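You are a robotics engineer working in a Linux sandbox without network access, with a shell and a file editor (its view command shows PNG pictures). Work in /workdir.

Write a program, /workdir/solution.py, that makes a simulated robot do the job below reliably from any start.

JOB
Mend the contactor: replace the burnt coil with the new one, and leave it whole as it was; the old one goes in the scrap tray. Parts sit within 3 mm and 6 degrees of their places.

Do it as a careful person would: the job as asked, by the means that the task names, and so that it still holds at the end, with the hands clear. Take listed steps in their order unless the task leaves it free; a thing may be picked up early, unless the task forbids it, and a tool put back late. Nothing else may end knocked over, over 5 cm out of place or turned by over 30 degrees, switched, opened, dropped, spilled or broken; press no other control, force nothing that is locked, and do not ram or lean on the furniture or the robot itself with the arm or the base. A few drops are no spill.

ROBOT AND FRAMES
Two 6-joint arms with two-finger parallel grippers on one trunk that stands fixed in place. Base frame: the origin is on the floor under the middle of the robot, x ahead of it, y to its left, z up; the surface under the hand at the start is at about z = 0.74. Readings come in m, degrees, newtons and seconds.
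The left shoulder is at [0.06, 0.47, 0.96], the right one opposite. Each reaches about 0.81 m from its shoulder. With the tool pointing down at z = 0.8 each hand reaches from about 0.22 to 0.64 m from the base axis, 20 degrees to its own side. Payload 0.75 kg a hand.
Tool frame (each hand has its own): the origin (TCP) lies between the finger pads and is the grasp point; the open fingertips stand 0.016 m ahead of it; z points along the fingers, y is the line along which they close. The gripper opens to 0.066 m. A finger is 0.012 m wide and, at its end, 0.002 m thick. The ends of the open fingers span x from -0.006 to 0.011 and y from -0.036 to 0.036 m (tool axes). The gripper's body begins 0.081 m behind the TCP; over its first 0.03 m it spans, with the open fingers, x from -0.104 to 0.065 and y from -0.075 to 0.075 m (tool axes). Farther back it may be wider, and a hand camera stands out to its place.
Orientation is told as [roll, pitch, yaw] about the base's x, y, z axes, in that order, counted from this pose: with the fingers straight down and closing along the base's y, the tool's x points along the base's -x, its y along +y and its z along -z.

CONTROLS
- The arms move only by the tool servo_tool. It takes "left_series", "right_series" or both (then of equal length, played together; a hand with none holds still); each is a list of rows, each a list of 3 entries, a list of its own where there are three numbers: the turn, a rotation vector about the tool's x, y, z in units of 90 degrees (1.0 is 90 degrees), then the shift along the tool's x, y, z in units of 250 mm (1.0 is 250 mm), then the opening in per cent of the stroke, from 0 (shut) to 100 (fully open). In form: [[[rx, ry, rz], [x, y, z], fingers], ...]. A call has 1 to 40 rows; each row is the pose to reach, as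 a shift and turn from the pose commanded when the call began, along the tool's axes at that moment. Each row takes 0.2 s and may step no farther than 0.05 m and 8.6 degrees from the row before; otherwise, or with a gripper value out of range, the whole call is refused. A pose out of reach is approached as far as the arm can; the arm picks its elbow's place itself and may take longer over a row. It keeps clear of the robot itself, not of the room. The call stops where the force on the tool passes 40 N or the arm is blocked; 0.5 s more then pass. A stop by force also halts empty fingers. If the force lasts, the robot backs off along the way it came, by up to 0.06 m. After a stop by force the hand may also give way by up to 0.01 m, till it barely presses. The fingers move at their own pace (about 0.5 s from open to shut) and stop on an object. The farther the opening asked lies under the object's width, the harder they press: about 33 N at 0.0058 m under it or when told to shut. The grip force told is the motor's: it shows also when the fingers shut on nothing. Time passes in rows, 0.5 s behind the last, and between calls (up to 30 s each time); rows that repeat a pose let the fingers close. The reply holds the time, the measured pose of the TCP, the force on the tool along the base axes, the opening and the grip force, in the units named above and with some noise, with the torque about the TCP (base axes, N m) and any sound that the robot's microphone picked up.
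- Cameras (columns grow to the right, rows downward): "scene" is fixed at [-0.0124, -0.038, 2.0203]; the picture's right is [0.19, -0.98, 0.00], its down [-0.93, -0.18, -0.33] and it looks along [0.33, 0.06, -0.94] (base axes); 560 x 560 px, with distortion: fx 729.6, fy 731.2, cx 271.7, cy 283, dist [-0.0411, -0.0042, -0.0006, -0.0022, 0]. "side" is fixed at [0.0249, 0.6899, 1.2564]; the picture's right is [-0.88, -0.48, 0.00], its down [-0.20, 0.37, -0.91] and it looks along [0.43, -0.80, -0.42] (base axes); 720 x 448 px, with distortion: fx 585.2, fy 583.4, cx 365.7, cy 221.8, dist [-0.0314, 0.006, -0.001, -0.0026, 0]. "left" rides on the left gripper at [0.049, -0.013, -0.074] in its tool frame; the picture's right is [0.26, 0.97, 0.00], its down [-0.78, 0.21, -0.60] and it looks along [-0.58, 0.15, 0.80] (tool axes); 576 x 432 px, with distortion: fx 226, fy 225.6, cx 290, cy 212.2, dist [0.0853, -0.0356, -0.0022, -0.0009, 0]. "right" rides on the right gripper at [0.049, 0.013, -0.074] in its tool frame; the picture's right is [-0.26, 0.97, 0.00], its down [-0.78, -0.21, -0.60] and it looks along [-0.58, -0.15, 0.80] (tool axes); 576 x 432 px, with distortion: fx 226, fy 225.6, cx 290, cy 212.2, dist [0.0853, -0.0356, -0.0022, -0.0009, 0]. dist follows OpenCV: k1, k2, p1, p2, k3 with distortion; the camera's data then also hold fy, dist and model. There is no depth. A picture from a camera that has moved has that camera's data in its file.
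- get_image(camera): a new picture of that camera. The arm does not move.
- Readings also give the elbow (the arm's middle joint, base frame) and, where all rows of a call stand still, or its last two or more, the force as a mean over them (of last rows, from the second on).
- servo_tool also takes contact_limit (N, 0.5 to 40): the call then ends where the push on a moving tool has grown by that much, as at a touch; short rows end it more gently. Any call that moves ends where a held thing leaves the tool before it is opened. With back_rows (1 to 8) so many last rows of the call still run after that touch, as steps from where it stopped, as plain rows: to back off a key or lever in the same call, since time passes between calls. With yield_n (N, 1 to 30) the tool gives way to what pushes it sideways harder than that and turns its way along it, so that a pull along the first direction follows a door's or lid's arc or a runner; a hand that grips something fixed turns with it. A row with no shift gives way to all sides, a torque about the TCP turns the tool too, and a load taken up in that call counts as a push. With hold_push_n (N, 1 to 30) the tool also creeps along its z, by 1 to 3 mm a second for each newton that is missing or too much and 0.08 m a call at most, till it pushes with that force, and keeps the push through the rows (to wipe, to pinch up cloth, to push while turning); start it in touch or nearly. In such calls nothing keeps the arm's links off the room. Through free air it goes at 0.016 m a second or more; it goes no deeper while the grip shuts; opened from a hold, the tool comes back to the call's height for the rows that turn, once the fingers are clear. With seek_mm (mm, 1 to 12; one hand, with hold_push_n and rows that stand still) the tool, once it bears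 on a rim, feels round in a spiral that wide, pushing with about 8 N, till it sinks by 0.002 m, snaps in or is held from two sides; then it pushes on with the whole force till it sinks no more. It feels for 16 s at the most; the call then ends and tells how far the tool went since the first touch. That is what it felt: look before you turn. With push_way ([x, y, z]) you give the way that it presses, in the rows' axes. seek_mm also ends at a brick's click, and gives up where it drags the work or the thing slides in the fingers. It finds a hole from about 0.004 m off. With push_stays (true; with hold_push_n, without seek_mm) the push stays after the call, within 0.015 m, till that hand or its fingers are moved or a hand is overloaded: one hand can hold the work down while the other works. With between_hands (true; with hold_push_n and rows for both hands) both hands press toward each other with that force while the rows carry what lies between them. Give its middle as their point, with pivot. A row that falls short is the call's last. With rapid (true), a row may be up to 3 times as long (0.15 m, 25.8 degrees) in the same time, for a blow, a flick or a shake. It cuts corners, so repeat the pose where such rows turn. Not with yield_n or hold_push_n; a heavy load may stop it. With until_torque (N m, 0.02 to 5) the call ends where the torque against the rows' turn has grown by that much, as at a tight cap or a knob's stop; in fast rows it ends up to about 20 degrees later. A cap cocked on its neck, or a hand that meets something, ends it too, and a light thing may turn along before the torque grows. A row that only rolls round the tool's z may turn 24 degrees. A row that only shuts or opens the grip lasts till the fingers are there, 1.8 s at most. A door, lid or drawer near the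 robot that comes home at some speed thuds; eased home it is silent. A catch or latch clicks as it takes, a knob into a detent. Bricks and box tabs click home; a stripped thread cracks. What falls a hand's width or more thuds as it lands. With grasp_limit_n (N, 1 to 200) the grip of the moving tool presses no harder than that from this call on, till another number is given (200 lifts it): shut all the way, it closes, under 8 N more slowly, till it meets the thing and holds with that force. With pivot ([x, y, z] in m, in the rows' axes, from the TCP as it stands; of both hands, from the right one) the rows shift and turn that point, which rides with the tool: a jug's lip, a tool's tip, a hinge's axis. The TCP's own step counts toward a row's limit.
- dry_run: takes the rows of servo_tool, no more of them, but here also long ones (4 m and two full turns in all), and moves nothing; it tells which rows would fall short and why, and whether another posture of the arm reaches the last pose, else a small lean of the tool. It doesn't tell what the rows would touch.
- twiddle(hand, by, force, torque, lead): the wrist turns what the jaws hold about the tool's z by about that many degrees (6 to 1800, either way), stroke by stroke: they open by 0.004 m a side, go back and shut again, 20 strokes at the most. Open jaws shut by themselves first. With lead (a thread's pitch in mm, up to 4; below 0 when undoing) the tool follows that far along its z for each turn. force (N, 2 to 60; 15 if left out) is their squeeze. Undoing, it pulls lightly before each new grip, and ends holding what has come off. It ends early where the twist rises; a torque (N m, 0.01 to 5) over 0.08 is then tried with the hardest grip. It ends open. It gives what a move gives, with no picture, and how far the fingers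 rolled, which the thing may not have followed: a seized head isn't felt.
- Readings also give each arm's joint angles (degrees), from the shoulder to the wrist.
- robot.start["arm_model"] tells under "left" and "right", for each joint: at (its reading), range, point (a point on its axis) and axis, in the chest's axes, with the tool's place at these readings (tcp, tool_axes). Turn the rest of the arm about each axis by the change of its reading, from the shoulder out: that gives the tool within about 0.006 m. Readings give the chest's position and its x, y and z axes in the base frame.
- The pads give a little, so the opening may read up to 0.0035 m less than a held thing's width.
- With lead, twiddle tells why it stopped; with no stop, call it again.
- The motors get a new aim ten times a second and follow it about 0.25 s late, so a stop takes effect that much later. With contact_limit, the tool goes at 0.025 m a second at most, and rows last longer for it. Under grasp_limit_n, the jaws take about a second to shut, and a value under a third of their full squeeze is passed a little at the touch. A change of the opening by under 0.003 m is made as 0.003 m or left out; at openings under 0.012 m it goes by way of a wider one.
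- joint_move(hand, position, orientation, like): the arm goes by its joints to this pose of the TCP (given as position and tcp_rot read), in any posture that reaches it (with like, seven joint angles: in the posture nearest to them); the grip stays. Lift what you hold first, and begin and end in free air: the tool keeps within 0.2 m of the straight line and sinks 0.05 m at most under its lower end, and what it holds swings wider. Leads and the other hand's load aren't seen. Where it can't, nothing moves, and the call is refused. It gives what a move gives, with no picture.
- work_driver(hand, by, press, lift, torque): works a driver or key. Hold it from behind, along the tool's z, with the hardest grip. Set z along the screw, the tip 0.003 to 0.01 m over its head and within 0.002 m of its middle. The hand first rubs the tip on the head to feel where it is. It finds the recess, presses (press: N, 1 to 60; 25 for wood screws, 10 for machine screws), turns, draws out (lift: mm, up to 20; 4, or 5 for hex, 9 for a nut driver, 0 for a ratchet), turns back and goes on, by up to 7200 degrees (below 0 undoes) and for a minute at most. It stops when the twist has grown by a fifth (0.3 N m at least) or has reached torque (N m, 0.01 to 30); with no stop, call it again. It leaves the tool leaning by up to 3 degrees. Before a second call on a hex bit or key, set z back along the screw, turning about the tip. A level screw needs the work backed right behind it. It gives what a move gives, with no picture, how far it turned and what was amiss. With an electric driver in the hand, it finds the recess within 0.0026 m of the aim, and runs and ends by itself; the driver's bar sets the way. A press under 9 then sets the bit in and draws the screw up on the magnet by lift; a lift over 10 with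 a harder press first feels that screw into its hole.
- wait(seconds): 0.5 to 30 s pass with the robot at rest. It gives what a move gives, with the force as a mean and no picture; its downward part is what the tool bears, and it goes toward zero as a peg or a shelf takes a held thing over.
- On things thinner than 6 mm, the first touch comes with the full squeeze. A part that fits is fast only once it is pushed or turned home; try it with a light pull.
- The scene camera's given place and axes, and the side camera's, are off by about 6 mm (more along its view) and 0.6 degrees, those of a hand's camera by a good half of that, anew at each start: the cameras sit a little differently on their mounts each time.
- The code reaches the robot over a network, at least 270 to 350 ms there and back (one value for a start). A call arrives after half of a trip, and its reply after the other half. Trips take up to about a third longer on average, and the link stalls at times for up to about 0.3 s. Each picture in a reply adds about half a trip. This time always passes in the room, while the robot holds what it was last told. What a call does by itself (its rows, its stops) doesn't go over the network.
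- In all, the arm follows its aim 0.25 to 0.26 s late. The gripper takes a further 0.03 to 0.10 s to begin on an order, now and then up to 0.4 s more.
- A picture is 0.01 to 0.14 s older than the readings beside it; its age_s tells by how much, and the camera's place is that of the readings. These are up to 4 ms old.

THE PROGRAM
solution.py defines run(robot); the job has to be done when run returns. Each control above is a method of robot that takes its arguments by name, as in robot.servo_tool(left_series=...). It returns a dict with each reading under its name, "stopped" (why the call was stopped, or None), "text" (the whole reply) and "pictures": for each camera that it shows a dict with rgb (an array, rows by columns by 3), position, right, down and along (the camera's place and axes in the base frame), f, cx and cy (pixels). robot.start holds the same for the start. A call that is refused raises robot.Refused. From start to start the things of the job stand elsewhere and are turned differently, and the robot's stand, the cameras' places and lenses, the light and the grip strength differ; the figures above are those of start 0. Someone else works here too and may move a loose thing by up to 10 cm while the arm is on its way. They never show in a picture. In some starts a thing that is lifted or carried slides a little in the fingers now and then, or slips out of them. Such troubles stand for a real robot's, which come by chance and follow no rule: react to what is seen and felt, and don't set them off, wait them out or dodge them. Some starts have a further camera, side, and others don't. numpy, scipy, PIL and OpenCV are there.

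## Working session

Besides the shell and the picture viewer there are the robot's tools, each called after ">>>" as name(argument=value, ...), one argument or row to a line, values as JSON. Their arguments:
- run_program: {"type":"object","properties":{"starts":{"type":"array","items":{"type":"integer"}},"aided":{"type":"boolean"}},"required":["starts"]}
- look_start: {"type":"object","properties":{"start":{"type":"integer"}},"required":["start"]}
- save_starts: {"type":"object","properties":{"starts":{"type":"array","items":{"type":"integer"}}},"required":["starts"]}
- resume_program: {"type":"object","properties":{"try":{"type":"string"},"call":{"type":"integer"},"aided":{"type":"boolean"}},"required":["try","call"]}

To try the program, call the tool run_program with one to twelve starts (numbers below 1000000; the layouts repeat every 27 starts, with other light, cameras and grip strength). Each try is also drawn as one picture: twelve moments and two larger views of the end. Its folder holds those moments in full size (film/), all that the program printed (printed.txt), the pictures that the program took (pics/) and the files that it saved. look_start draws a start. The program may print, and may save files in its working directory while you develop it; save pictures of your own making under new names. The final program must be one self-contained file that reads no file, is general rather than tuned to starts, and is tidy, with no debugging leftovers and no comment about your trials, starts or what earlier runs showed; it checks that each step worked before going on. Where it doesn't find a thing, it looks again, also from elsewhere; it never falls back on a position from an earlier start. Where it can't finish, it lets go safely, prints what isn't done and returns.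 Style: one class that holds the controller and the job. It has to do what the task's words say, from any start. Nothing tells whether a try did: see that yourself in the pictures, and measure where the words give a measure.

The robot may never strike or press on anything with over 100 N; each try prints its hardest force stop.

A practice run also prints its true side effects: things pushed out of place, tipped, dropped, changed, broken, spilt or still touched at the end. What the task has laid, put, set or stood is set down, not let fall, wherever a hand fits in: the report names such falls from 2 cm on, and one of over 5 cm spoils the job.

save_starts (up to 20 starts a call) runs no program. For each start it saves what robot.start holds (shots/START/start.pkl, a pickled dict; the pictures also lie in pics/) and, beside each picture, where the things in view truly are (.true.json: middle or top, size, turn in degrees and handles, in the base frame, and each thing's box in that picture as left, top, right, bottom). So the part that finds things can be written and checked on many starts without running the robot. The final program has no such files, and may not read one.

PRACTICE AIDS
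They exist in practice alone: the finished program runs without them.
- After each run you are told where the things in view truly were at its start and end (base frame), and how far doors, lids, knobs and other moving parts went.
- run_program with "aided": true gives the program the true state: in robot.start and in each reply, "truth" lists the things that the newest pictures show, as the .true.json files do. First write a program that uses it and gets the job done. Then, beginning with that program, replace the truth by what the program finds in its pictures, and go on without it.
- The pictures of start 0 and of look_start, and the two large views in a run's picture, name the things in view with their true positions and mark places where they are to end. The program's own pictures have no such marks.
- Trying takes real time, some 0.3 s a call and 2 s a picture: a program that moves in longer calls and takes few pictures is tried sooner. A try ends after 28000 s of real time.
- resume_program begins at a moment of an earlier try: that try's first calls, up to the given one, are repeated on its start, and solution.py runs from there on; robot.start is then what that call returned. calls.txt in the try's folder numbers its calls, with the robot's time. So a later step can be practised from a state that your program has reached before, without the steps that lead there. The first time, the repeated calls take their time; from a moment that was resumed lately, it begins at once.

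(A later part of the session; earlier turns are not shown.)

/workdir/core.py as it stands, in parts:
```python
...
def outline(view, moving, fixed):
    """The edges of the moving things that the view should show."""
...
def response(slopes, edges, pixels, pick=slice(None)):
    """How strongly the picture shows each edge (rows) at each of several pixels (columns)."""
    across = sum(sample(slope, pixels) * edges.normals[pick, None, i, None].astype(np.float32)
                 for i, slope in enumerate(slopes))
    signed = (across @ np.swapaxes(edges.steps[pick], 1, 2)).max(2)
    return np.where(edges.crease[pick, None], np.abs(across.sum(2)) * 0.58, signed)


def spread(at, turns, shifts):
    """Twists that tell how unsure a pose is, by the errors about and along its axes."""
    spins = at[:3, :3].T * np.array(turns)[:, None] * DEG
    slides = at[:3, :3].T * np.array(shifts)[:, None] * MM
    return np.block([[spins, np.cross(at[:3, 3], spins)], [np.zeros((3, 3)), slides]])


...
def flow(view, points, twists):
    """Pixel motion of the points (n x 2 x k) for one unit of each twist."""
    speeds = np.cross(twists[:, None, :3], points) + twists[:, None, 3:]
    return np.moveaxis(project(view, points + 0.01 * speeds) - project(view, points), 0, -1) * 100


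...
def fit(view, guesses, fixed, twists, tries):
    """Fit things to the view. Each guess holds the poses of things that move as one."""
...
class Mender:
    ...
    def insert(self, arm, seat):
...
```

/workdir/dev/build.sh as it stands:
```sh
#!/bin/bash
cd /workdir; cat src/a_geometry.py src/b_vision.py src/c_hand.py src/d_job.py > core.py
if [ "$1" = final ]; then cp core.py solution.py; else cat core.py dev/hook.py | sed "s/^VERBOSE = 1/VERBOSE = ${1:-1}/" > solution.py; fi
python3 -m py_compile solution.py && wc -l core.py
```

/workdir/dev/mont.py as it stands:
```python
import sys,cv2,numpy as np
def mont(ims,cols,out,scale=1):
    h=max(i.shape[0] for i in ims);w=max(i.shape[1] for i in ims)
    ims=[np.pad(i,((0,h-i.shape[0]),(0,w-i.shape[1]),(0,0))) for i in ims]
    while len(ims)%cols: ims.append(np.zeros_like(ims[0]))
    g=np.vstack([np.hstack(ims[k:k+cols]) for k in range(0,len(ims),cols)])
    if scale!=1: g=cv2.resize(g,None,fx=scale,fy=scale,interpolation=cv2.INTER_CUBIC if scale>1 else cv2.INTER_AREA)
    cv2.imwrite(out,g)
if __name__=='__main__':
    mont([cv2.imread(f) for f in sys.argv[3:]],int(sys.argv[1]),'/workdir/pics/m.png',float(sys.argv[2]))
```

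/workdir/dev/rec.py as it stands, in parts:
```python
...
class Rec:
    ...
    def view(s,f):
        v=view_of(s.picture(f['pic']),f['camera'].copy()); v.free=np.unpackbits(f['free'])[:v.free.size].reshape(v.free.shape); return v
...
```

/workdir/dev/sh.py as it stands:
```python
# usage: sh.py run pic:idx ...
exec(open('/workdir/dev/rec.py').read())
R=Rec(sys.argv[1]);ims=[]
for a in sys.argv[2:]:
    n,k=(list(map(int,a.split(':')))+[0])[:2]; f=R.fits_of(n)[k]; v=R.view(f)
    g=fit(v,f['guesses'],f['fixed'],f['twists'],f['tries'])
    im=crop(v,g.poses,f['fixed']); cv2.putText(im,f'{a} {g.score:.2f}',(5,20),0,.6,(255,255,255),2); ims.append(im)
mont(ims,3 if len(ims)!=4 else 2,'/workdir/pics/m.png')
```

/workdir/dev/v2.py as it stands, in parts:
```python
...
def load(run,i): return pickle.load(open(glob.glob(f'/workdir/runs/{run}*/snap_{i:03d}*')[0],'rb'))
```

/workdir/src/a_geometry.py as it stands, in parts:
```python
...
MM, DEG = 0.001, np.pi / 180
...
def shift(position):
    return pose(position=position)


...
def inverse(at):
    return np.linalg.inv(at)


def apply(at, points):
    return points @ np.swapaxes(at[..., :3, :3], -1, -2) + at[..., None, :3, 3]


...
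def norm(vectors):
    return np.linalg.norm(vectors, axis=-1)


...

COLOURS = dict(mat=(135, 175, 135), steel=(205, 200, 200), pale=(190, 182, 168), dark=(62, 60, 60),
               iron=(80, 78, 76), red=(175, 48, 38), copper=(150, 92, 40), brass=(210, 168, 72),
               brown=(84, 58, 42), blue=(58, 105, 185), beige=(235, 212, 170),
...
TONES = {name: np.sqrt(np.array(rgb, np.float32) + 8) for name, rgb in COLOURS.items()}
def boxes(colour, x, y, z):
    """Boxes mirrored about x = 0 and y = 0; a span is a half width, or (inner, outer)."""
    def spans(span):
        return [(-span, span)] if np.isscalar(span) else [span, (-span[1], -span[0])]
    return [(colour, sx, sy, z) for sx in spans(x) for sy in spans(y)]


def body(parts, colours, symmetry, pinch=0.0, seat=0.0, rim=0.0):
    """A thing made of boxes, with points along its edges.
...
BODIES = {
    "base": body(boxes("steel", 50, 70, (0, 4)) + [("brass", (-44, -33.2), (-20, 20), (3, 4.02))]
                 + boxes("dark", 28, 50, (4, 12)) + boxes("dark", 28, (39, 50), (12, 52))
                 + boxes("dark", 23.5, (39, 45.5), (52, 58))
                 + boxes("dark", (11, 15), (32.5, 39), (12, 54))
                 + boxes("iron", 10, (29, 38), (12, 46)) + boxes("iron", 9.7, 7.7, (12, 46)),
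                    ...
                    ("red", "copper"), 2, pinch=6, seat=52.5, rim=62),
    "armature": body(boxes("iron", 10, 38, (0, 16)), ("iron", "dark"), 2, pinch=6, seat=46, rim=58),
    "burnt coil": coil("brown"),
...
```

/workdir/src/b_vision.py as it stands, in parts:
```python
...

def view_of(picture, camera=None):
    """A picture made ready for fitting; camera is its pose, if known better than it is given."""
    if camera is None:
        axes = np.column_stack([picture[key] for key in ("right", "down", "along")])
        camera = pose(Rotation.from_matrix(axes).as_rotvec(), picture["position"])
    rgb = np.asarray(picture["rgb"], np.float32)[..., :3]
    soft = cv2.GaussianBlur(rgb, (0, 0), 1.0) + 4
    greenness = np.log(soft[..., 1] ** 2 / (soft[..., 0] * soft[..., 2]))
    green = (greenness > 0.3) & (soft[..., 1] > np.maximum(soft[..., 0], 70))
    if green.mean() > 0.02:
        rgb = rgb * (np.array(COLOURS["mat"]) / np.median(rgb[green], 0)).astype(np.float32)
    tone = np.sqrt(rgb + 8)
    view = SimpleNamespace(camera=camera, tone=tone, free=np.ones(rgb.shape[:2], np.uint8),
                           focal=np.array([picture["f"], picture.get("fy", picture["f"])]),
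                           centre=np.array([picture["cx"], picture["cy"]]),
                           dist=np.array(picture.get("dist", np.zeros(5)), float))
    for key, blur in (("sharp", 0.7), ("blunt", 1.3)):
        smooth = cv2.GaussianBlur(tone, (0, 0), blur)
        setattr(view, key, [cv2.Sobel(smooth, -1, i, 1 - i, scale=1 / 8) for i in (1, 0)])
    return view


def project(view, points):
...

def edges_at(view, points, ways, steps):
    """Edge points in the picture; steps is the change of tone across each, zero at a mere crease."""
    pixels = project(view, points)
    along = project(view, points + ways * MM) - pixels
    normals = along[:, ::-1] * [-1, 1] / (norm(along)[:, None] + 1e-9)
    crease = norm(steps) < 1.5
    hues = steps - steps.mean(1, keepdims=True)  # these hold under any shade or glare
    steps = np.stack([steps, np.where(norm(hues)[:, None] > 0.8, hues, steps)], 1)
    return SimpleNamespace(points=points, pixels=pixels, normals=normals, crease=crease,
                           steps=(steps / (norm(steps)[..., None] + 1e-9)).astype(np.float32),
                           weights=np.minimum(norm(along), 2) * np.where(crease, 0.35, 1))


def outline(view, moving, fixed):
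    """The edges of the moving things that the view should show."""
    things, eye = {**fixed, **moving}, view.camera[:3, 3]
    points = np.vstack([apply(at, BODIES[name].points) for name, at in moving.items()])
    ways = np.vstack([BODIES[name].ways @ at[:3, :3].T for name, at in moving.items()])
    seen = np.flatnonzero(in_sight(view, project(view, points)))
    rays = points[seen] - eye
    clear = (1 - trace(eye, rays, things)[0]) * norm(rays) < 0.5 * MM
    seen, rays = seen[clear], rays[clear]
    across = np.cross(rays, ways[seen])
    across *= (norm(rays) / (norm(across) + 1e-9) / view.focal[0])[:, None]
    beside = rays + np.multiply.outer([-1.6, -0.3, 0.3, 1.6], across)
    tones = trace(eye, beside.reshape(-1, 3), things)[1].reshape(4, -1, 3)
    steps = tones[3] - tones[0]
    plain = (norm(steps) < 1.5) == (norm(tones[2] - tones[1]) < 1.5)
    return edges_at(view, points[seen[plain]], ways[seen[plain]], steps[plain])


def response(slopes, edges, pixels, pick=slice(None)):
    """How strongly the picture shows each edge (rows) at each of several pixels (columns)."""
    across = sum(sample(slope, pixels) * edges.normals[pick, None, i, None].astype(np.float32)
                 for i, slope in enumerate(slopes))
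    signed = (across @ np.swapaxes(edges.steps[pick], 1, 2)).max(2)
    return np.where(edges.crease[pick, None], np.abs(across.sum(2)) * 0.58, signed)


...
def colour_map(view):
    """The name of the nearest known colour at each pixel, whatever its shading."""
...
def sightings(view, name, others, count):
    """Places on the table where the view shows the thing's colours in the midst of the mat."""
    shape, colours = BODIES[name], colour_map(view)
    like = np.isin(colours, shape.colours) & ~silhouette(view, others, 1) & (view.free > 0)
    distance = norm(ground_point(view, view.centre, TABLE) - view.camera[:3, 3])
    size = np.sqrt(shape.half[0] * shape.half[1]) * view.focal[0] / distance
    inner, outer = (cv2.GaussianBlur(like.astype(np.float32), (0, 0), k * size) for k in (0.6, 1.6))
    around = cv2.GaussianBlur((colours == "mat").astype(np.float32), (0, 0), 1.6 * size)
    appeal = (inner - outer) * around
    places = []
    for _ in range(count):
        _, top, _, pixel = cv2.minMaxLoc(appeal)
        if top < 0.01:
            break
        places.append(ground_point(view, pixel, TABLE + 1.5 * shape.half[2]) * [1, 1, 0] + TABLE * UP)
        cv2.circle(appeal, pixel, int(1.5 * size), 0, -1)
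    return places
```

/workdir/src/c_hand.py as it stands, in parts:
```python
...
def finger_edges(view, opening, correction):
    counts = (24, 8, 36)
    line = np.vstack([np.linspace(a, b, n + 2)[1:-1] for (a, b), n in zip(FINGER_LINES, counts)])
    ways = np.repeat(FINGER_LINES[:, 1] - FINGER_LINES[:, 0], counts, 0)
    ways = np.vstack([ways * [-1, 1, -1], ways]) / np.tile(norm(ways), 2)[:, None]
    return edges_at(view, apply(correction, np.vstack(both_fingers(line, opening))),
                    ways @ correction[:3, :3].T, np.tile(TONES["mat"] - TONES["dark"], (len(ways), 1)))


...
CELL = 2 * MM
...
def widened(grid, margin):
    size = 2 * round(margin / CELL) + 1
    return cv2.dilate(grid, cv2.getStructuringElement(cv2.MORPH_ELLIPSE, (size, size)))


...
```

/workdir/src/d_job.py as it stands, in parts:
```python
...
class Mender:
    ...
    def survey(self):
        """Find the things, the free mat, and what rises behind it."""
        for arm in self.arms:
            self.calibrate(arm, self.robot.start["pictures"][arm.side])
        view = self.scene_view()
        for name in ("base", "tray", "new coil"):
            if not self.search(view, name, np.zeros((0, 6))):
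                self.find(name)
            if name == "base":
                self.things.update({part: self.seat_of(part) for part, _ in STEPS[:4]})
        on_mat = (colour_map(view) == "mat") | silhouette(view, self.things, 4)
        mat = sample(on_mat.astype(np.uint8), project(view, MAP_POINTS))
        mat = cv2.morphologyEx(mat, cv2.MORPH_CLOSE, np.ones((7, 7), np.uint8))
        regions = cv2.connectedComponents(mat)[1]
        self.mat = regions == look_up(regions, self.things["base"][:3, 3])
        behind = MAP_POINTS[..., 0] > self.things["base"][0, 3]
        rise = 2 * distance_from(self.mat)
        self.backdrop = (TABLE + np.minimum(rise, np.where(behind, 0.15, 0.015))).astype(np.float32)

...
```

```bash
cd /workdir && python3 - <<'E'
import json,glob
for f in glob.glob('shots/3/pics/*scene.true.json'):
    for t in json.load(open(f))['things']: print(t)
E
python3 - <<'E'
exec(open('/workdir/dev/rec.py').read())
R=Rec('009_start0')
for f in R.fits:
    if list(f['guesses'][0])==['armature']: print(f['pic'],round(f['found']['score'],2),end='; ')
E
```

```text
{'name': 'new coil', 'centre': [0.299, -0.109, 0.755], 'size': [0.046, 0.048, 0.03], 'yaw': -146.0, 'tilt': 0, 'foot_top_z': [0.74, 0.77], 'box': [272, 290, 314, 334]}
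{'name': 'arc cover', 'centre': [0.35, -0.005, 0.809], 'size': [0.1, 0.056, 0.033], 'yaw': -90.0, 'tilt': 0, 'foot_top_z': [0.792, 0.825], 'box': [193, 185, 286, 265]}
{'name': 'burnt coil', 'centre': [0.35, -0.005, 0.767], 'size': [0.046, 0.048, 0.03], 'yaw': -90.0, 'tilt': 0, 'foot_top_z': [0.752, 0.782], 'box': [216, 241, 252, 266]}
{'name': 'scrap tray', 'top': [0.355, -0.22, 0.744], 'size': [0.1, 0.1], 'yaw': -90.0}
{'name': 'scrap tray', 'centre': [0.355, -0.22, 0.755], 'size': [0.11, 0.11, 0.03], 'yaw': -90.0, 'tilt': 0, 'foot_top_z': [0.74, 0.77], 'box': [335, 260, 448, 372]}
{'name': 'blue plug', 'centre': [0.275, -0.421, 0.746], 'size': [0.013, 0.013, 0.048], 'yaw': -90.0, 'tilt': 90, 'foot_top_z': [0.74, 0.753], 'box': [493, 440, 540, 468]}
{'name': 'black plug', 'centre': [0.315, -0.433, 0.746], 'size': [0.013, 0.013, 0.048], 'yaw': -90.0, 'tilt': 90, 'foot_top_z': [0.74, 0.753], 'box': [515, 416, 561, 443]}
{'name': 'brown plug', 'centre': [0.235, -0.421, 0.746], 'size': [0.013, 0.013, 0.048], 'yaw': -90.0, 'tilt': 90, 'foot_top_z': [0.74, 0.753], 'box': [480, 470, 527, 498]}
{'name': 'green plug', 'centre': [0.195, -0.433, 0.746], 'size': [0.013, 0.013, 0.048], 'yaw': -90.0, 'tilt': 90, 'foot_top_z': [0.74, 0.753], 'box': [477, 506, 524, 533]}
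{'name': 'leaflet', 'centre': [0.572, -0.047, 0.873], 'size': [0.42, 0.193, 0.265], 'yaw': -79.0, 'tilt': 0, 'foot_top_z': [0.74, 1.005], 'box': [183, -10, 564, 236]}
{'name': 'wiring chart', 'centre': [0.649, -0.52, 0.873], 'size': [0.42, 0.193, 0.265], 'yaw': -90.0, 'tilt': 0, 'foot_top_z': [0.74, 1.005]}
14 0.66; 15 0.54; 34 0.35; 35 0.99; 35 0.99; 35 0.35; 36 0.43; 37 1.0; 37 0.99; 37 0.35; 38 0.48; 39 0.6; 40 0.86; 41 0.88; 42 0.85; 43 0.86; 44 0.88; 45 0.85; 46 0.88; 47 0.88; 48 0.86; 49 0.88; 
```

```bash
cd /workdir && python3 dev/sh.py 009_start0 14 15 34 36 38 39 40 48 49:1
```

```text
(no output)
```

View /workdir/pics/m.png

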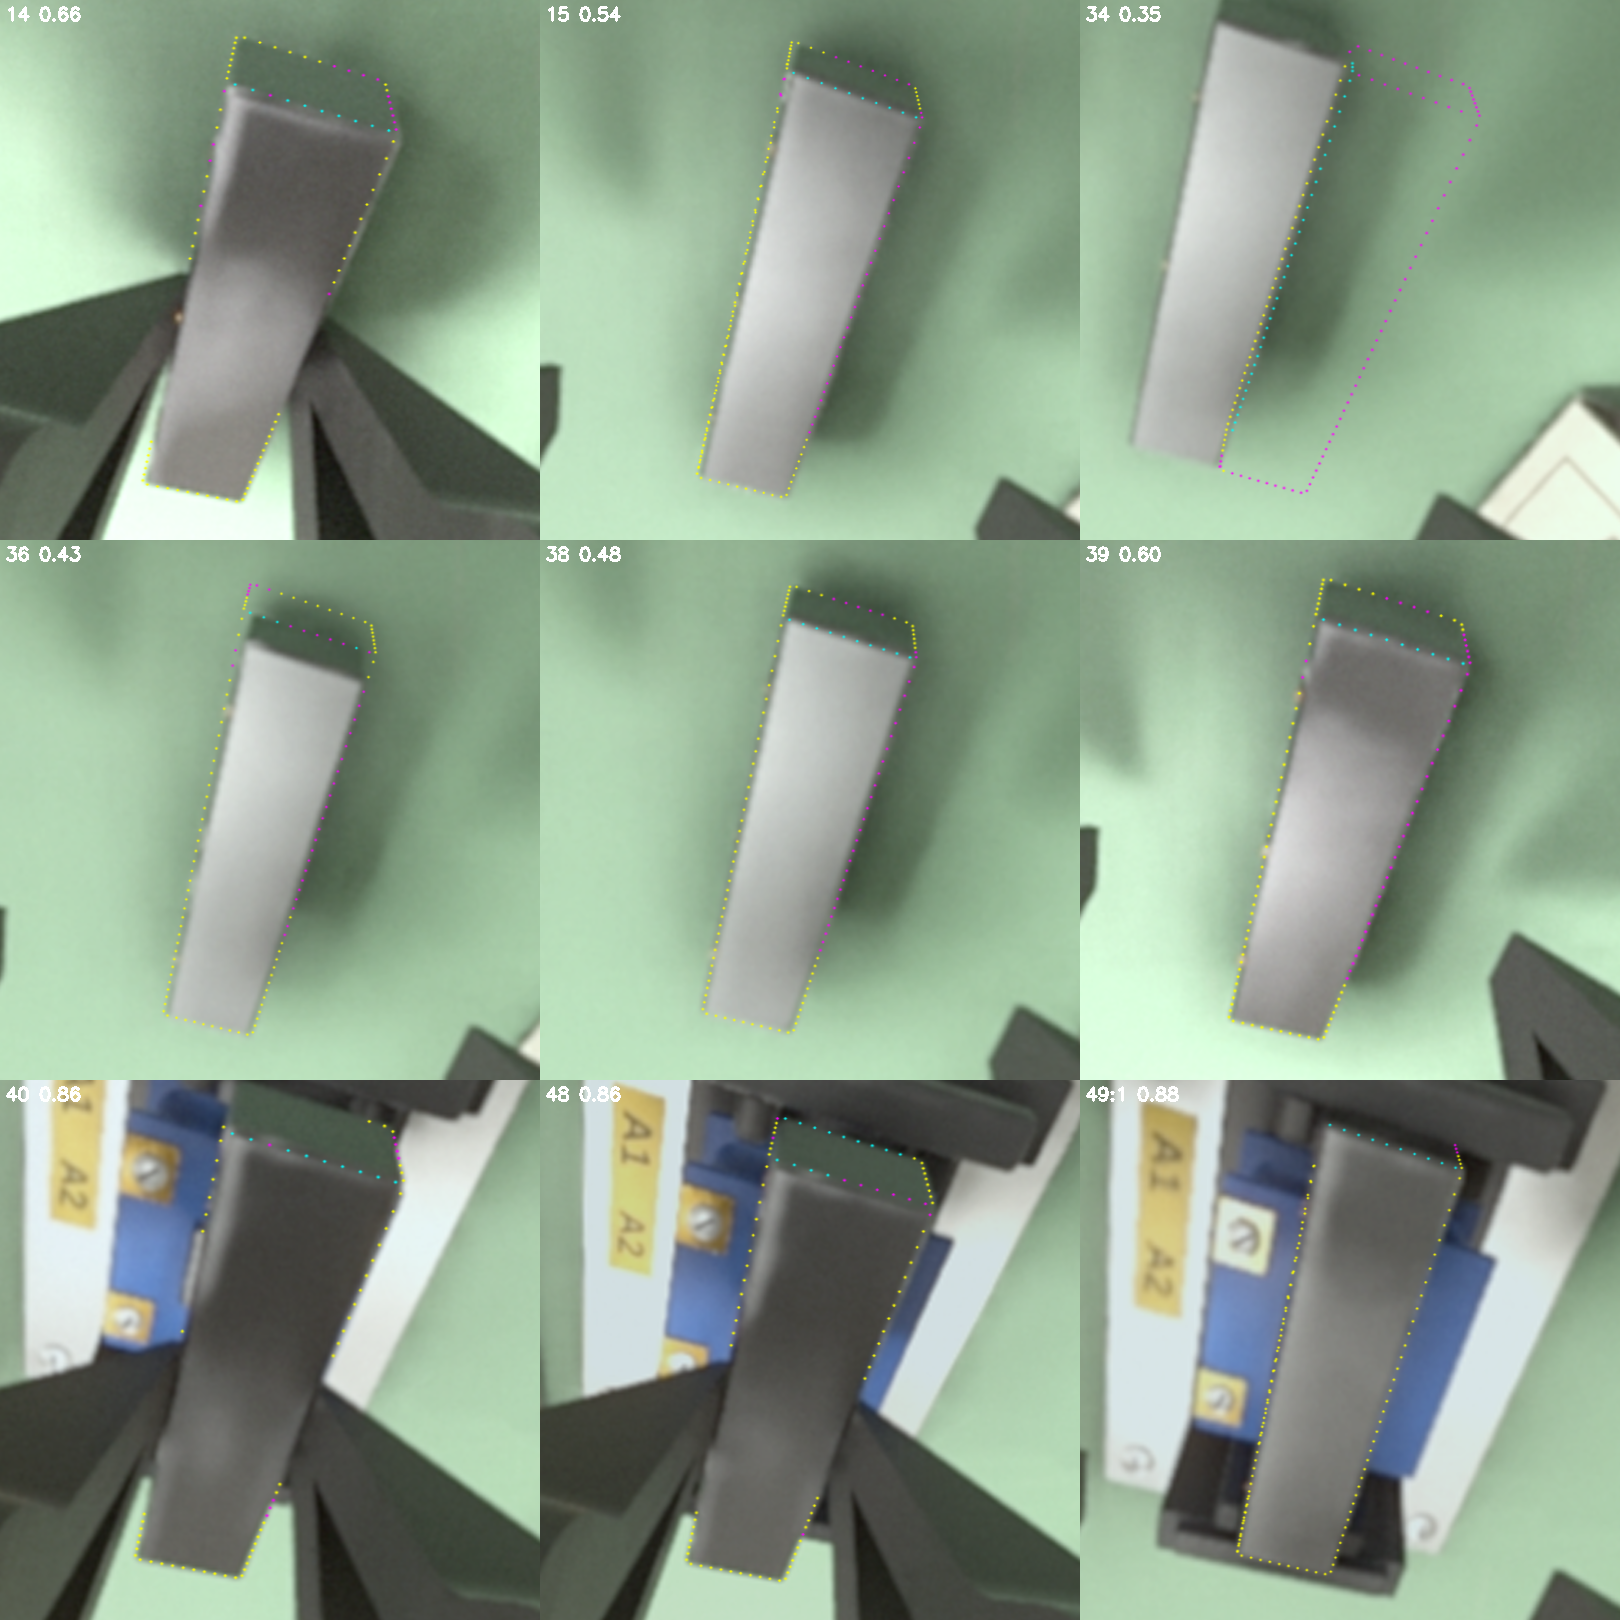

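```bash
cd /workdir && python3 - <<'E'
p='src/a_geometry.py';s=open(p).read()
s=s.replace('''COLOURS = dict(mat=(135, 175, 135), steel''','''COLOURS = dict(mat=(135, 175, 135), shade=(62, 90, 62), steel''')
s=s.replace('''    "armature": body(boxes("iron", 10, 38, (0, 16)), ("iron", "dark"), 2, pinch=6, seat=46, rim=58),''',
'''    "armature": body(boxes("shade", 10, 38, (0, 15.99)) + boxes("iron", 10, 38, (15.99, 16)),
                     ("iron", "dark", "steel", "pale"), 2, pinch=6, seat=46, rim=58),''')
open(p,'w').write(s)
p='src/b_vision.py';s=open(p).read()
s=s.replace('''        setattr(view, key, [cv2.Sobel(smooth, -1, i, 1 - i, scale=1 / 8) for i in (1, 0)])
''','''        slopes = [cv2.Sobel(smooth, -1, i, 1 - i, scale=1 / 8) for i in (1, 0)]
        steep = norm(np.dstack(slopes)) + 1e-6
        broad = cv2.morphologyEx(steep, cv2.MORPH_OPEN, disc(round(3 * blur + 0.5)))  # soft shadows
        setattr(view, key, [slope * (1 - broad / steep)[..., None] for slope in slopes])
''')
s=s.replace('''def view_of(''','''def disc(radius):
    return cv2.getStructuringElement(cv2.MORPH_ELLIPSE, (2 * radius + 1,) * 2)


def view_of(''')
a=s.index('def edges_at');b=s.index('def outline')
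s=s[:a]+'''def edges_at(view, points, ways, before, after):
    """Edge points in the picture, with the changes of tone that may show across each."""
    pixels = project(view, points)
    along = project(view, points + ways * MM) - pixels
    normals = along[:, ::-1] * [-1, 1] / (norm(along)[:, None] + 1e-9)
    crease = norm(after - before) < 1.5
    step = np.where(crease[:, None], 1, after - before)
    hue = step - step.mean(1, keepdims=True)  # holds under any shade or glare
    shiny = crease | (before == TONES["iron"]).all(1) | (after == TONES["iron"]).all(1)
    steps = np.stack([step, np.where(norm(hue)[:, None] > 0.8, hue, step)]
                     + [np.where(shiny[:, None], grey, step) for grey in (-1, 1)], 2)
    return SimpleNamespace(points=points, pixels=pixels, normals=normals, crease=crease, ways=ways,
                           steps=(steps / np.linalg.norm(steps, axis=1, keepdims=True)).astype(np.float32),
                           weights=np.minimum(norm(along), 2) * np.where(crease, 0.35, 1))


'''+s[b:]
s=s.replace('''    steps = tones[3] - tones[0]
    plain = (norm(steps) < 1.5) == (norm(tones[2] - tones[1]) < 1.5)
    return edges_at(view, points[seen[plain]], ways[seen[plain]], steps[plain])''','''    plain = (norm(tones[3] - tones[0]) < 1.5) == (norm(tones[2] - tones[1]) < 1.5)
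    return edges_at(view, points[seen[plain]], ways[seen[plain]], tones[0, plain], tones[3, plain])''')
s=s.replace('''    signed = (across @ np.swapaxes(edges.steps[pick], 1, 2)).max(2)
    return np.where(edges.crease[pick, None], np.abs(across.sum(2)) * 0.58, signed)''','''    return (across @ edges.steps[pick]).max(2)''')
s=s.replace('''(colours == "mat").astype''','''np.isin(colours, ("mat", "shade")).astype''')
open(p,'w').write(s)
p='src/c_hand.py';s=open(p).read()
s=s.replace('''np.tile(TONES["mat"] - TONES["dark"], (len(ways), 1)))''','''*(np.tile(TONES[side], (len(ways), 1)) for side in ("dark", "mat")))''')
s=s.replace('''    size = 2 * round(margin / CELL) + 1
    return cv2.dilate(grid, cv2.getStructuringElement(cv2.MORPH_ELLIPSE, (size, size)))''','''    return cv2.dilate(grid, disc(round(margin / CELL)))''')
open(p,'w').write(s)
p='src/d_job.py';s=open(p).read()
s=s.replace('''(colour_map(view) == "mat")''','''np.isin(colour_map(view), ("mat", "shade"))''')
open(p,'w').write(s)
E
dev/build.sh 2;  python3 dev/sh.py 009_start0 14 15 34 36 38 39 40 48 49:1
```

```text
1082 core.py
```

View /workdir/pics/m.png

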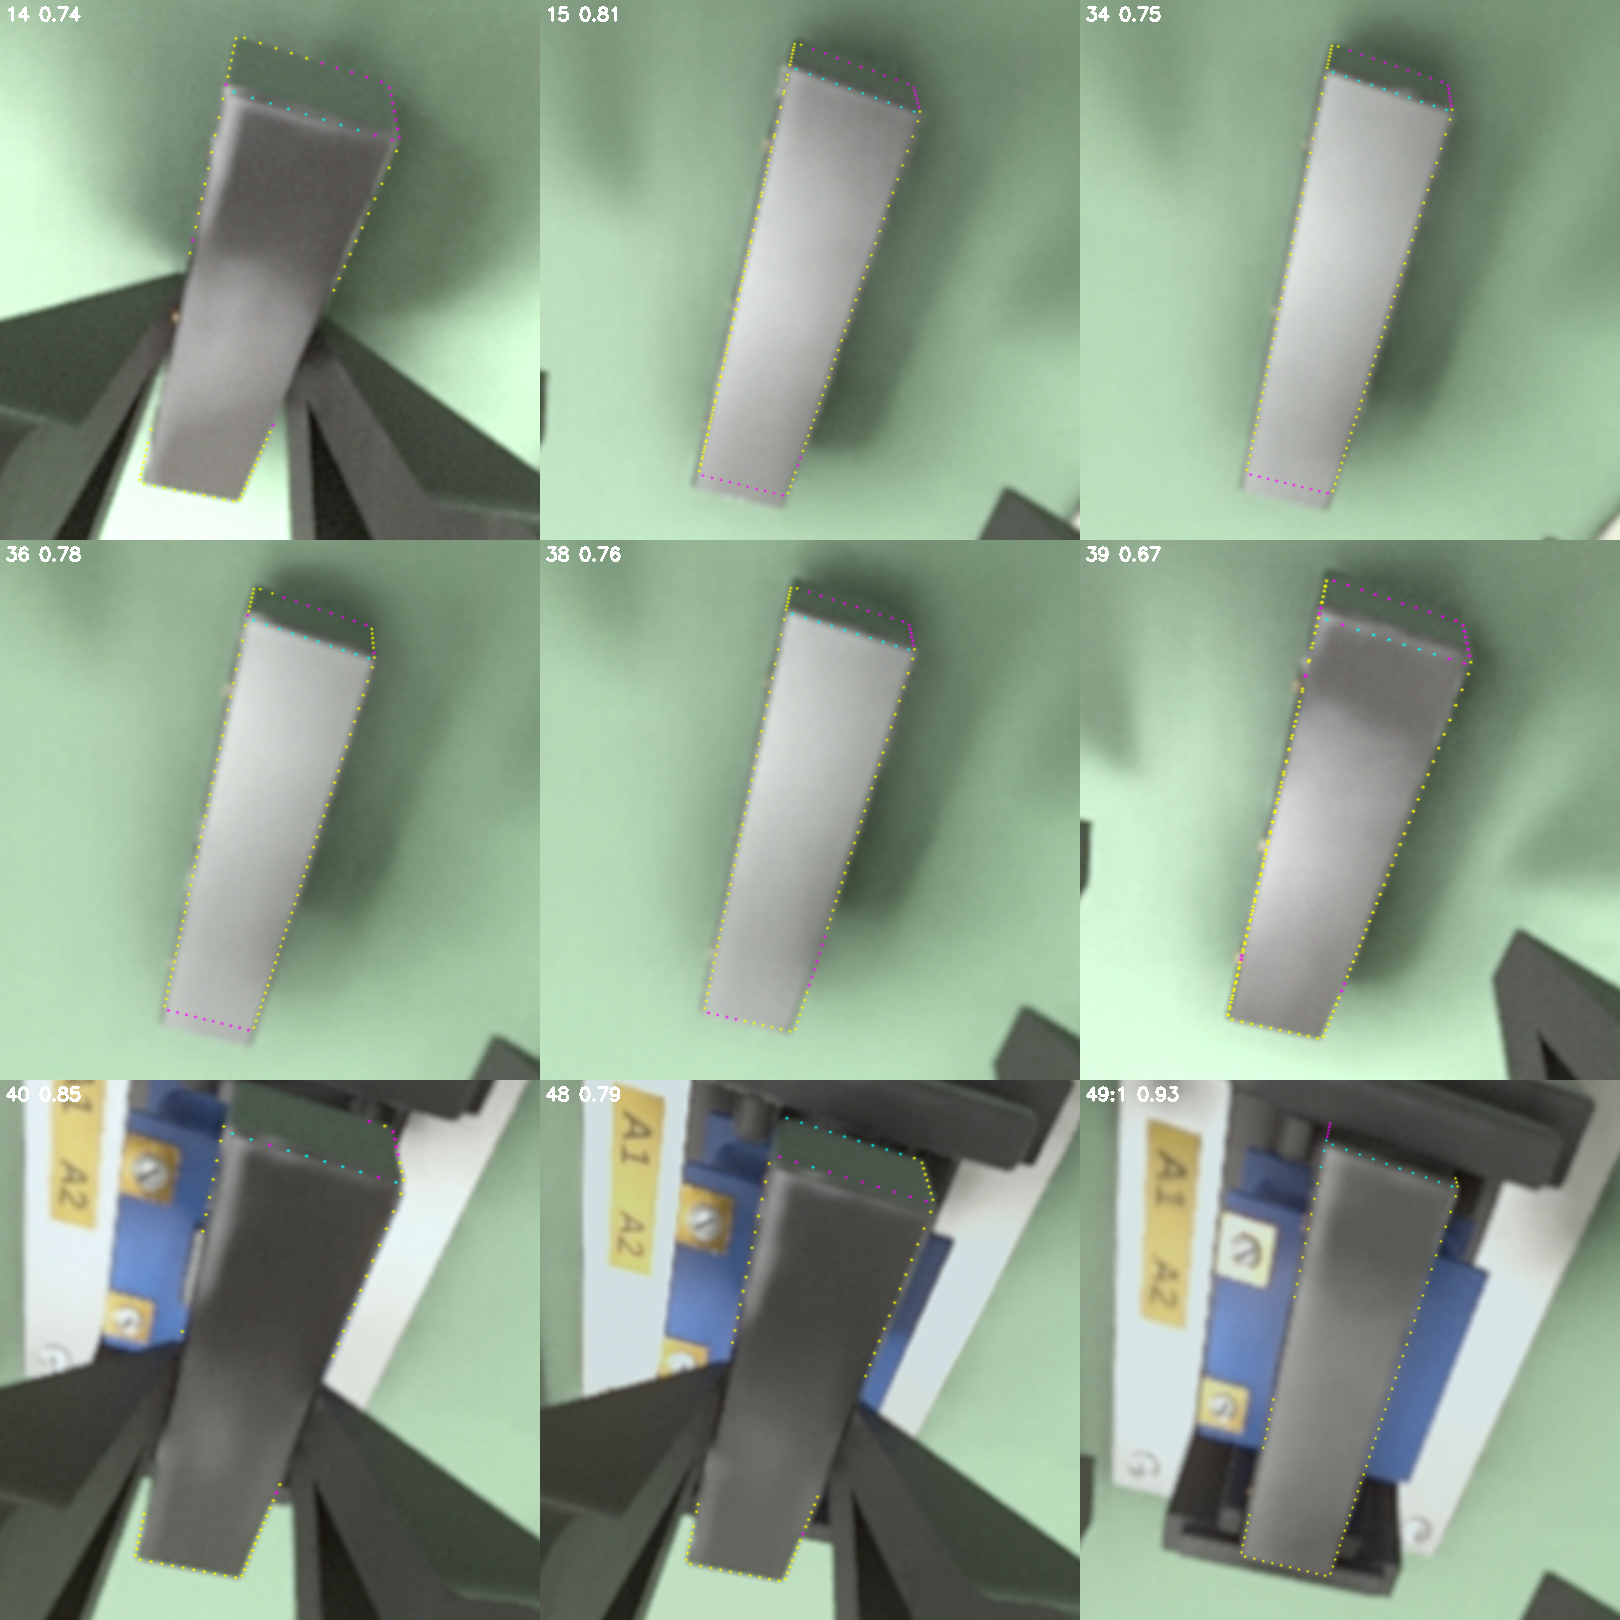

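```bash
cd /workdir && python3 - <<'E'
p='src/a_geometry.py';s=open(p).read()
s=s.replace('iron=(80, 78, 76)','iron=(105, 102, 100)')
s=s.replace('''boxes("shade", 10, 38, (0, 15.99)) + boxes("iron", 10, 38, (15.99, 16))''','''boxes("shade", 9.6, 37.7, (0.3, 15.79)) + boxes("iron", 9.6, 37.7, (15.79, 15.8))''')
open(p,'w').write(s)
E
dev/build.sh 2
cat > dev/ba.py <<'E'
# generic bundle: one parameter per distinct face coordinate
exec(open('/workdir/dev/rec.py').read())
import collections
names=sys.argv[1].split(',');data=[];keys={}
def key(k): return keys.setdefault(k,len(keys))
for run in sys.argv[2:]:
    R=Rec(run);seen=set()
    for f in R.fits:
        if not f['found'] or f['camera'][2,3]>1.5: continue
        P=f['found']['poses']
        if not any(n in names for n in P): continue
        if 'base' in P:
            # only parts that were never touched share the base's pose
            if 'burnt coil' not in P: fixed={**f['fixed'],**{n:a for n,a in P.items() if n!='base'}};P={'base':P['base']}
            else: fixed=f['fixed']
        else: fixed=f['fixed']
        sig=(tuple(P),tuple(((inverse(f['camera'])@list(P.values())[0])[:3,3]/.006).round()))
        if sig in seen: continue
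        seen.add(sig)
        v=R.view(f);at=list(P.values())[0];tw=spread(at@shift(BODIES[list(P)[0]].middle),(1.5,1.5,1.5),(2,2,2))
        g=fit(v,[P],fixed,tw,12)
        if not g or g.score<.5: continue
        e=outline(v,g.poses,fixed);radius=2
        off=np.arange(-radius-.5,radius+.6,.125);sh=response(v.sharp,e,e.pixels[:,None]+off[:,None]*e.normals[:,None])
        pk=(sh[:,1:-1]>=sh[:,:-2])&(sh[:,1:-1]>sh[:,2:]);sh=sh[:,1:-1];off=off[1:-1]
        ap=pk*np.sqrt(np.clip(sh,0,1))*np.exp(-(off/radius)**2);b=np.arange(len(sh)),ap.argmax(1)
        gaps=off[b[1]];st=np.clip((sh[b]-.08)/.3,0,1)*(ap[b]>0)
        J=np.einsum('ni,nik->nk',e.normals,flow(v,e.points,tw));ent=[];lines=[None]*len(gaps)
        for n,a in g.poses.items():
            loc=apply(inverse(a),e.points);from scipy.spatial import cKDTree
            own=cKDTree(BODIES[n].points).query(loc)[0]<1e-6
            D=np.einsum('ni,nik->nk',e.normals,flow(v,e.points,np.c_[np.zeros((3,3)),a[:3,:3].T*MM]));w=np.abs(e.ways@a[:3,:3])
            nn=n.split()[-1]
            for i in np.flatnonzero(own):
                ln=[nn]
                for ax in range(3):
                    if w[i,ax]<.5:
                        c=round(loc[i,ax]*1000,1);ent.append((i,key((nn,'xyz'[ax],abs(c))),D[i,ax]*(np.sign(c) if ax<2 else 1)));ln.append('xyz'[ax]+str(abs(c)))
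                if 'base' in P and n!='base': ent.append((i,key((nn,'seat',BODIES[n].seat*1000)),D[i,2]))
                lines[i]=tuple(ln)
        data.append((J,ent,gaps,st,e.weights,lines,g.score))
K=[]
for J,ent,*_ in data:
    k=np.zeros((len(J),len(keys)))
    for i,j,d in ent: k[i,j]+=d
    K.append(k)
FIX=eval(open('/workdir/dev/fixed.txt').read())
sig=np.array([FIX.get(k,1.) for k in keys]);x=np.zeros(len(keys));U=[np.zeros(6) for _ in data]
for it in range(12):
    H=np.diag(10/sig**2);b=np.zeros(len(keys));keep=[]
    for (J,_,d,st,wt,*_),k,u in zip(data,K,U):
        w=st*wt/(1+((d-J@u-k@x)/(1 if it<4 else .5))**2);A=np.linalg.inv((J.T*w)@J+3*np.eye(6));B=(J.T*w)@k;c=(J.T*w)@d
        H+=(k.T*w)@k-B.T@A@B;b+=(k.T*w)@d-B.T@A@c;keep.append((A,B,c))
    x=np.linalg.solve(H,b);U=[A@(c-B@x) for A,B,c in keep]
sd=np.sqrt(np.diag(np.linalg.inv(H)))*3
print(len(data),'views, mean score',np.mean([d[-1] for d in data]))
for g in sorted({k[:2] for k in keys}): print(g,'  '.join(f'{k[2]}->{k[2]+x[j]:.2f}({sd[j]:.2f})' for k,j in sorted(keys.items()) if k[:2]==g))
L=collections.defaultdict(lambda:np.zeros(3))
for (J,_,d,st,wt,lines,_),k,u in zip(data,K,U):
    r=d-J@u-k@x;m=st*np.clip(2.5-2*abs(r),0,1)
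    for l,a,b,c in zip(lines,wt,m,r): L[l]+=[a,a*b,a*b*c*c]
print('; '.join(f'{" ".join(l)} n={v[0]/len(data):.0f} m={v[1]/v[0]:.2f}' for l,v in sorted(L.items(),key=lambda t:-(t[1][0]-t[1][1]))[:24] if l))
E
cat > dev/fixed.txt <<'E'
{('base','x',50.0):.1,('base','y',70.0):.1,('base','z',4.0):.05,('cover','x',28.0):.1,('cover','y',50.0):.1,('cover','z',33.0):.1,('coil','x',24.0):.1,('coil','y',23.0):.1,('coil','z',30.0):.1,('carrier','x',16.0):.1,('carrier','z',0.0):.05,('armature','y',37.7):.15,('armature','z',15.8):.05,('tray','x',55.0):.3,('tray','z',30.0):.05}
E
time python3 dev/ba.py "base,cover,carrier,armature,burnt coil,new coil,tray" 009_start4 009_start0
```

```text
1082 core.py
117 views, mean score 0.8005959647898705
('armature', 'seat') 46.0->46.43(0.36)
('armature', 'x') 9.6->9.65(0.05)
('armature', 'y') 37.7->37.75(0.10)
('armature', 'z') 0.3->-0.09(0.60)  15.8->15.80(0.05)
('base', 'x') 9.7->9.52(0.11)  10.0->10.05(0.09)  11.0->10.95(0.19)  15.0->15.40(0.17)  23.5->23.53(0.10)  28.0->27.87(0.05)  33.2->33.44(0.08)  44.0->44.11(0.08)  50.0->49.84(0.06)
('base', 'y') 7.7->7.35(0.22)  20.0->19.92(0.09)  29.0->29.42(0.12)  32.5->32.57(0.19)  38.0->38.10(0.14)  39.0->39.09(0.08)  45.5->45.76(0.08)  50.0->50.18(0.07)  70.0->70.07(0.08)
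('base', 'z') 0.0->0.44(0.82)  4.0->4.00(0.05)  12.0->11.88(0.37)  46.0->46.28(0.25)  52.0->51.89(0.20)  54.0->53.96(0.35)  58.0->57.58(0.18)
('carrier', 'seat') 52.5->52.92(0.45)
('carrier', 'x') 10.7->10.82(0.22)  16.0->16.03(0.06)
('carrier', 'y') 5.0->5.09(0.09)  16.0->16.18(0.11)  26.0->25.42(0.14)  31.5->31.26(0.14)
('carrier', 'z') 0.0->0.00(0.05)  9.5->8.53(0.44)  17.2->17.59(0.41)  20.4->20.56(0.41)
('coil', 'seat') 12.0->12.24(0.23)
('coil', 'x') 10.5->10.45(0.10)  15.1->15.13(0.08)  20.5->20.68(0.19)  24.0->23.97(0.05)  24.2->24.28(0.10)
('coil', 'y') 8.5->8.47(0.10)  10.1->10.27(0.10)  19.5->19.37(0.24)  20.1->19.89(0.10)  23.0->22.99(0.06)
('coil', 'z') 0.0->0.61(0.34)  2.0->2.58(0.35)  28.0->28.10(0.29)  30.0->29.99(0.09)  31.0->31.28(0.22)
('cover', 'seat') 52.00000000000001->51.93(0.35)
('cover', 'x') 11.2->11.37(0.05)  12.8->12.88(0.06)  15.2->15.41(0.06)  16.8->16.93(0.06)  19.2->19.45(0.06)  20.8->20.97(0.06)  28.0->27.95(0.06)
('cover', 'y') 50.0->50.05(0.08)
('cover', 'z') 0.0->-0.28(0.37)  33.0->33.00(0.09)
('tray', 'x') 50.0->49.98(0.49)  55.0->54.97(0.26)
('tray', 'y') 50.0->50.12(0.48)  55.0->55.25(0.39)
('tray', 'z') 0.0->0.00(0.95)  4.0->4.07(0.79)  30.0->30.00(0.05)
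base y50.0 z4.0 n=17 m=0.06; base y39.0 z58.0 n=11 m=0.49; base y45.5 z58.0 n=12 m=0.64; carrier y26.0 z20.4 n=5 m=0.24; carrier y5.0 z17.2 n=4 m=0.05; carrier y16.0 z17.2 n=4 m=0.07; armature x9.6 z15.8 n=17 m=0.83; carrier y26.0 z17.2 n=4 m=0.49; coil y23.0 z30.0 n=14 m=0.85; base y50.0 z52.0 n=13 m=0.85; coil y23.0 z28.0 n=4 m=0.52; base x28.0 y50.0 n=11 m=0.87; armature y37.7 z15.8 n=6 m=0.77; coil x24.0 z2.0 n=3 m=0.58; cover x28.0 z33.0 n=16 m=0.92; base y32.5 z54.0 n=2 m=0.36; coil y19.5 z2.0 n=2 m=0.27; armature x9.6 z0.3 n=6 m=0.81; armature y37.7 z0.3 n=2 m=0.46; coil x24.0 z30.0 n=15 m=0.92; cover x28.0 y50.0 n=3 m=0.61; armature x9.6 y37.7 n=2 m=0.56; base x15.0 z54.0 n=2 m=0.44; base x9.7 y7.7 n=2 m=0.58
real	0m39.793s
user	0m39.415s
sys	0m0.453s
```

```bash
cd /workdir && python3 - <<'E'
import json,glob,cv2,sys,numpy as np
sys.path.insert(0,'dev')
from mont import mont
ims=[]
for cam in ('side','left','right','scene'):
  k=0
  for s in range(27):
    for f in glob.glob(f'shots/{s}/pics/*{cam}.true.json'):
        for t in json.load(open(f))['things']:
            if t['name']=='scrap tray' and 'box' in t and k<3:
                l,tp,r,b=t['box'];im=cv2.imread(f.replace('.true.json','.png'))
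                if l<0 or tp<0 or r>im.shape[1] or b>im.shape[0] or r-l<70: continue
                h=max(r-l,b-tp)+16;ims.append(cv2.resize(cv2.getRectSubPix(im,(h,h),((l+r)/2,(tp+b)/2)),(400,400),interpolation=cv2.INTER_CUBIC));k+=1
mont(ims,4,'pics/m.png')
E
```

```text
(no output)
```

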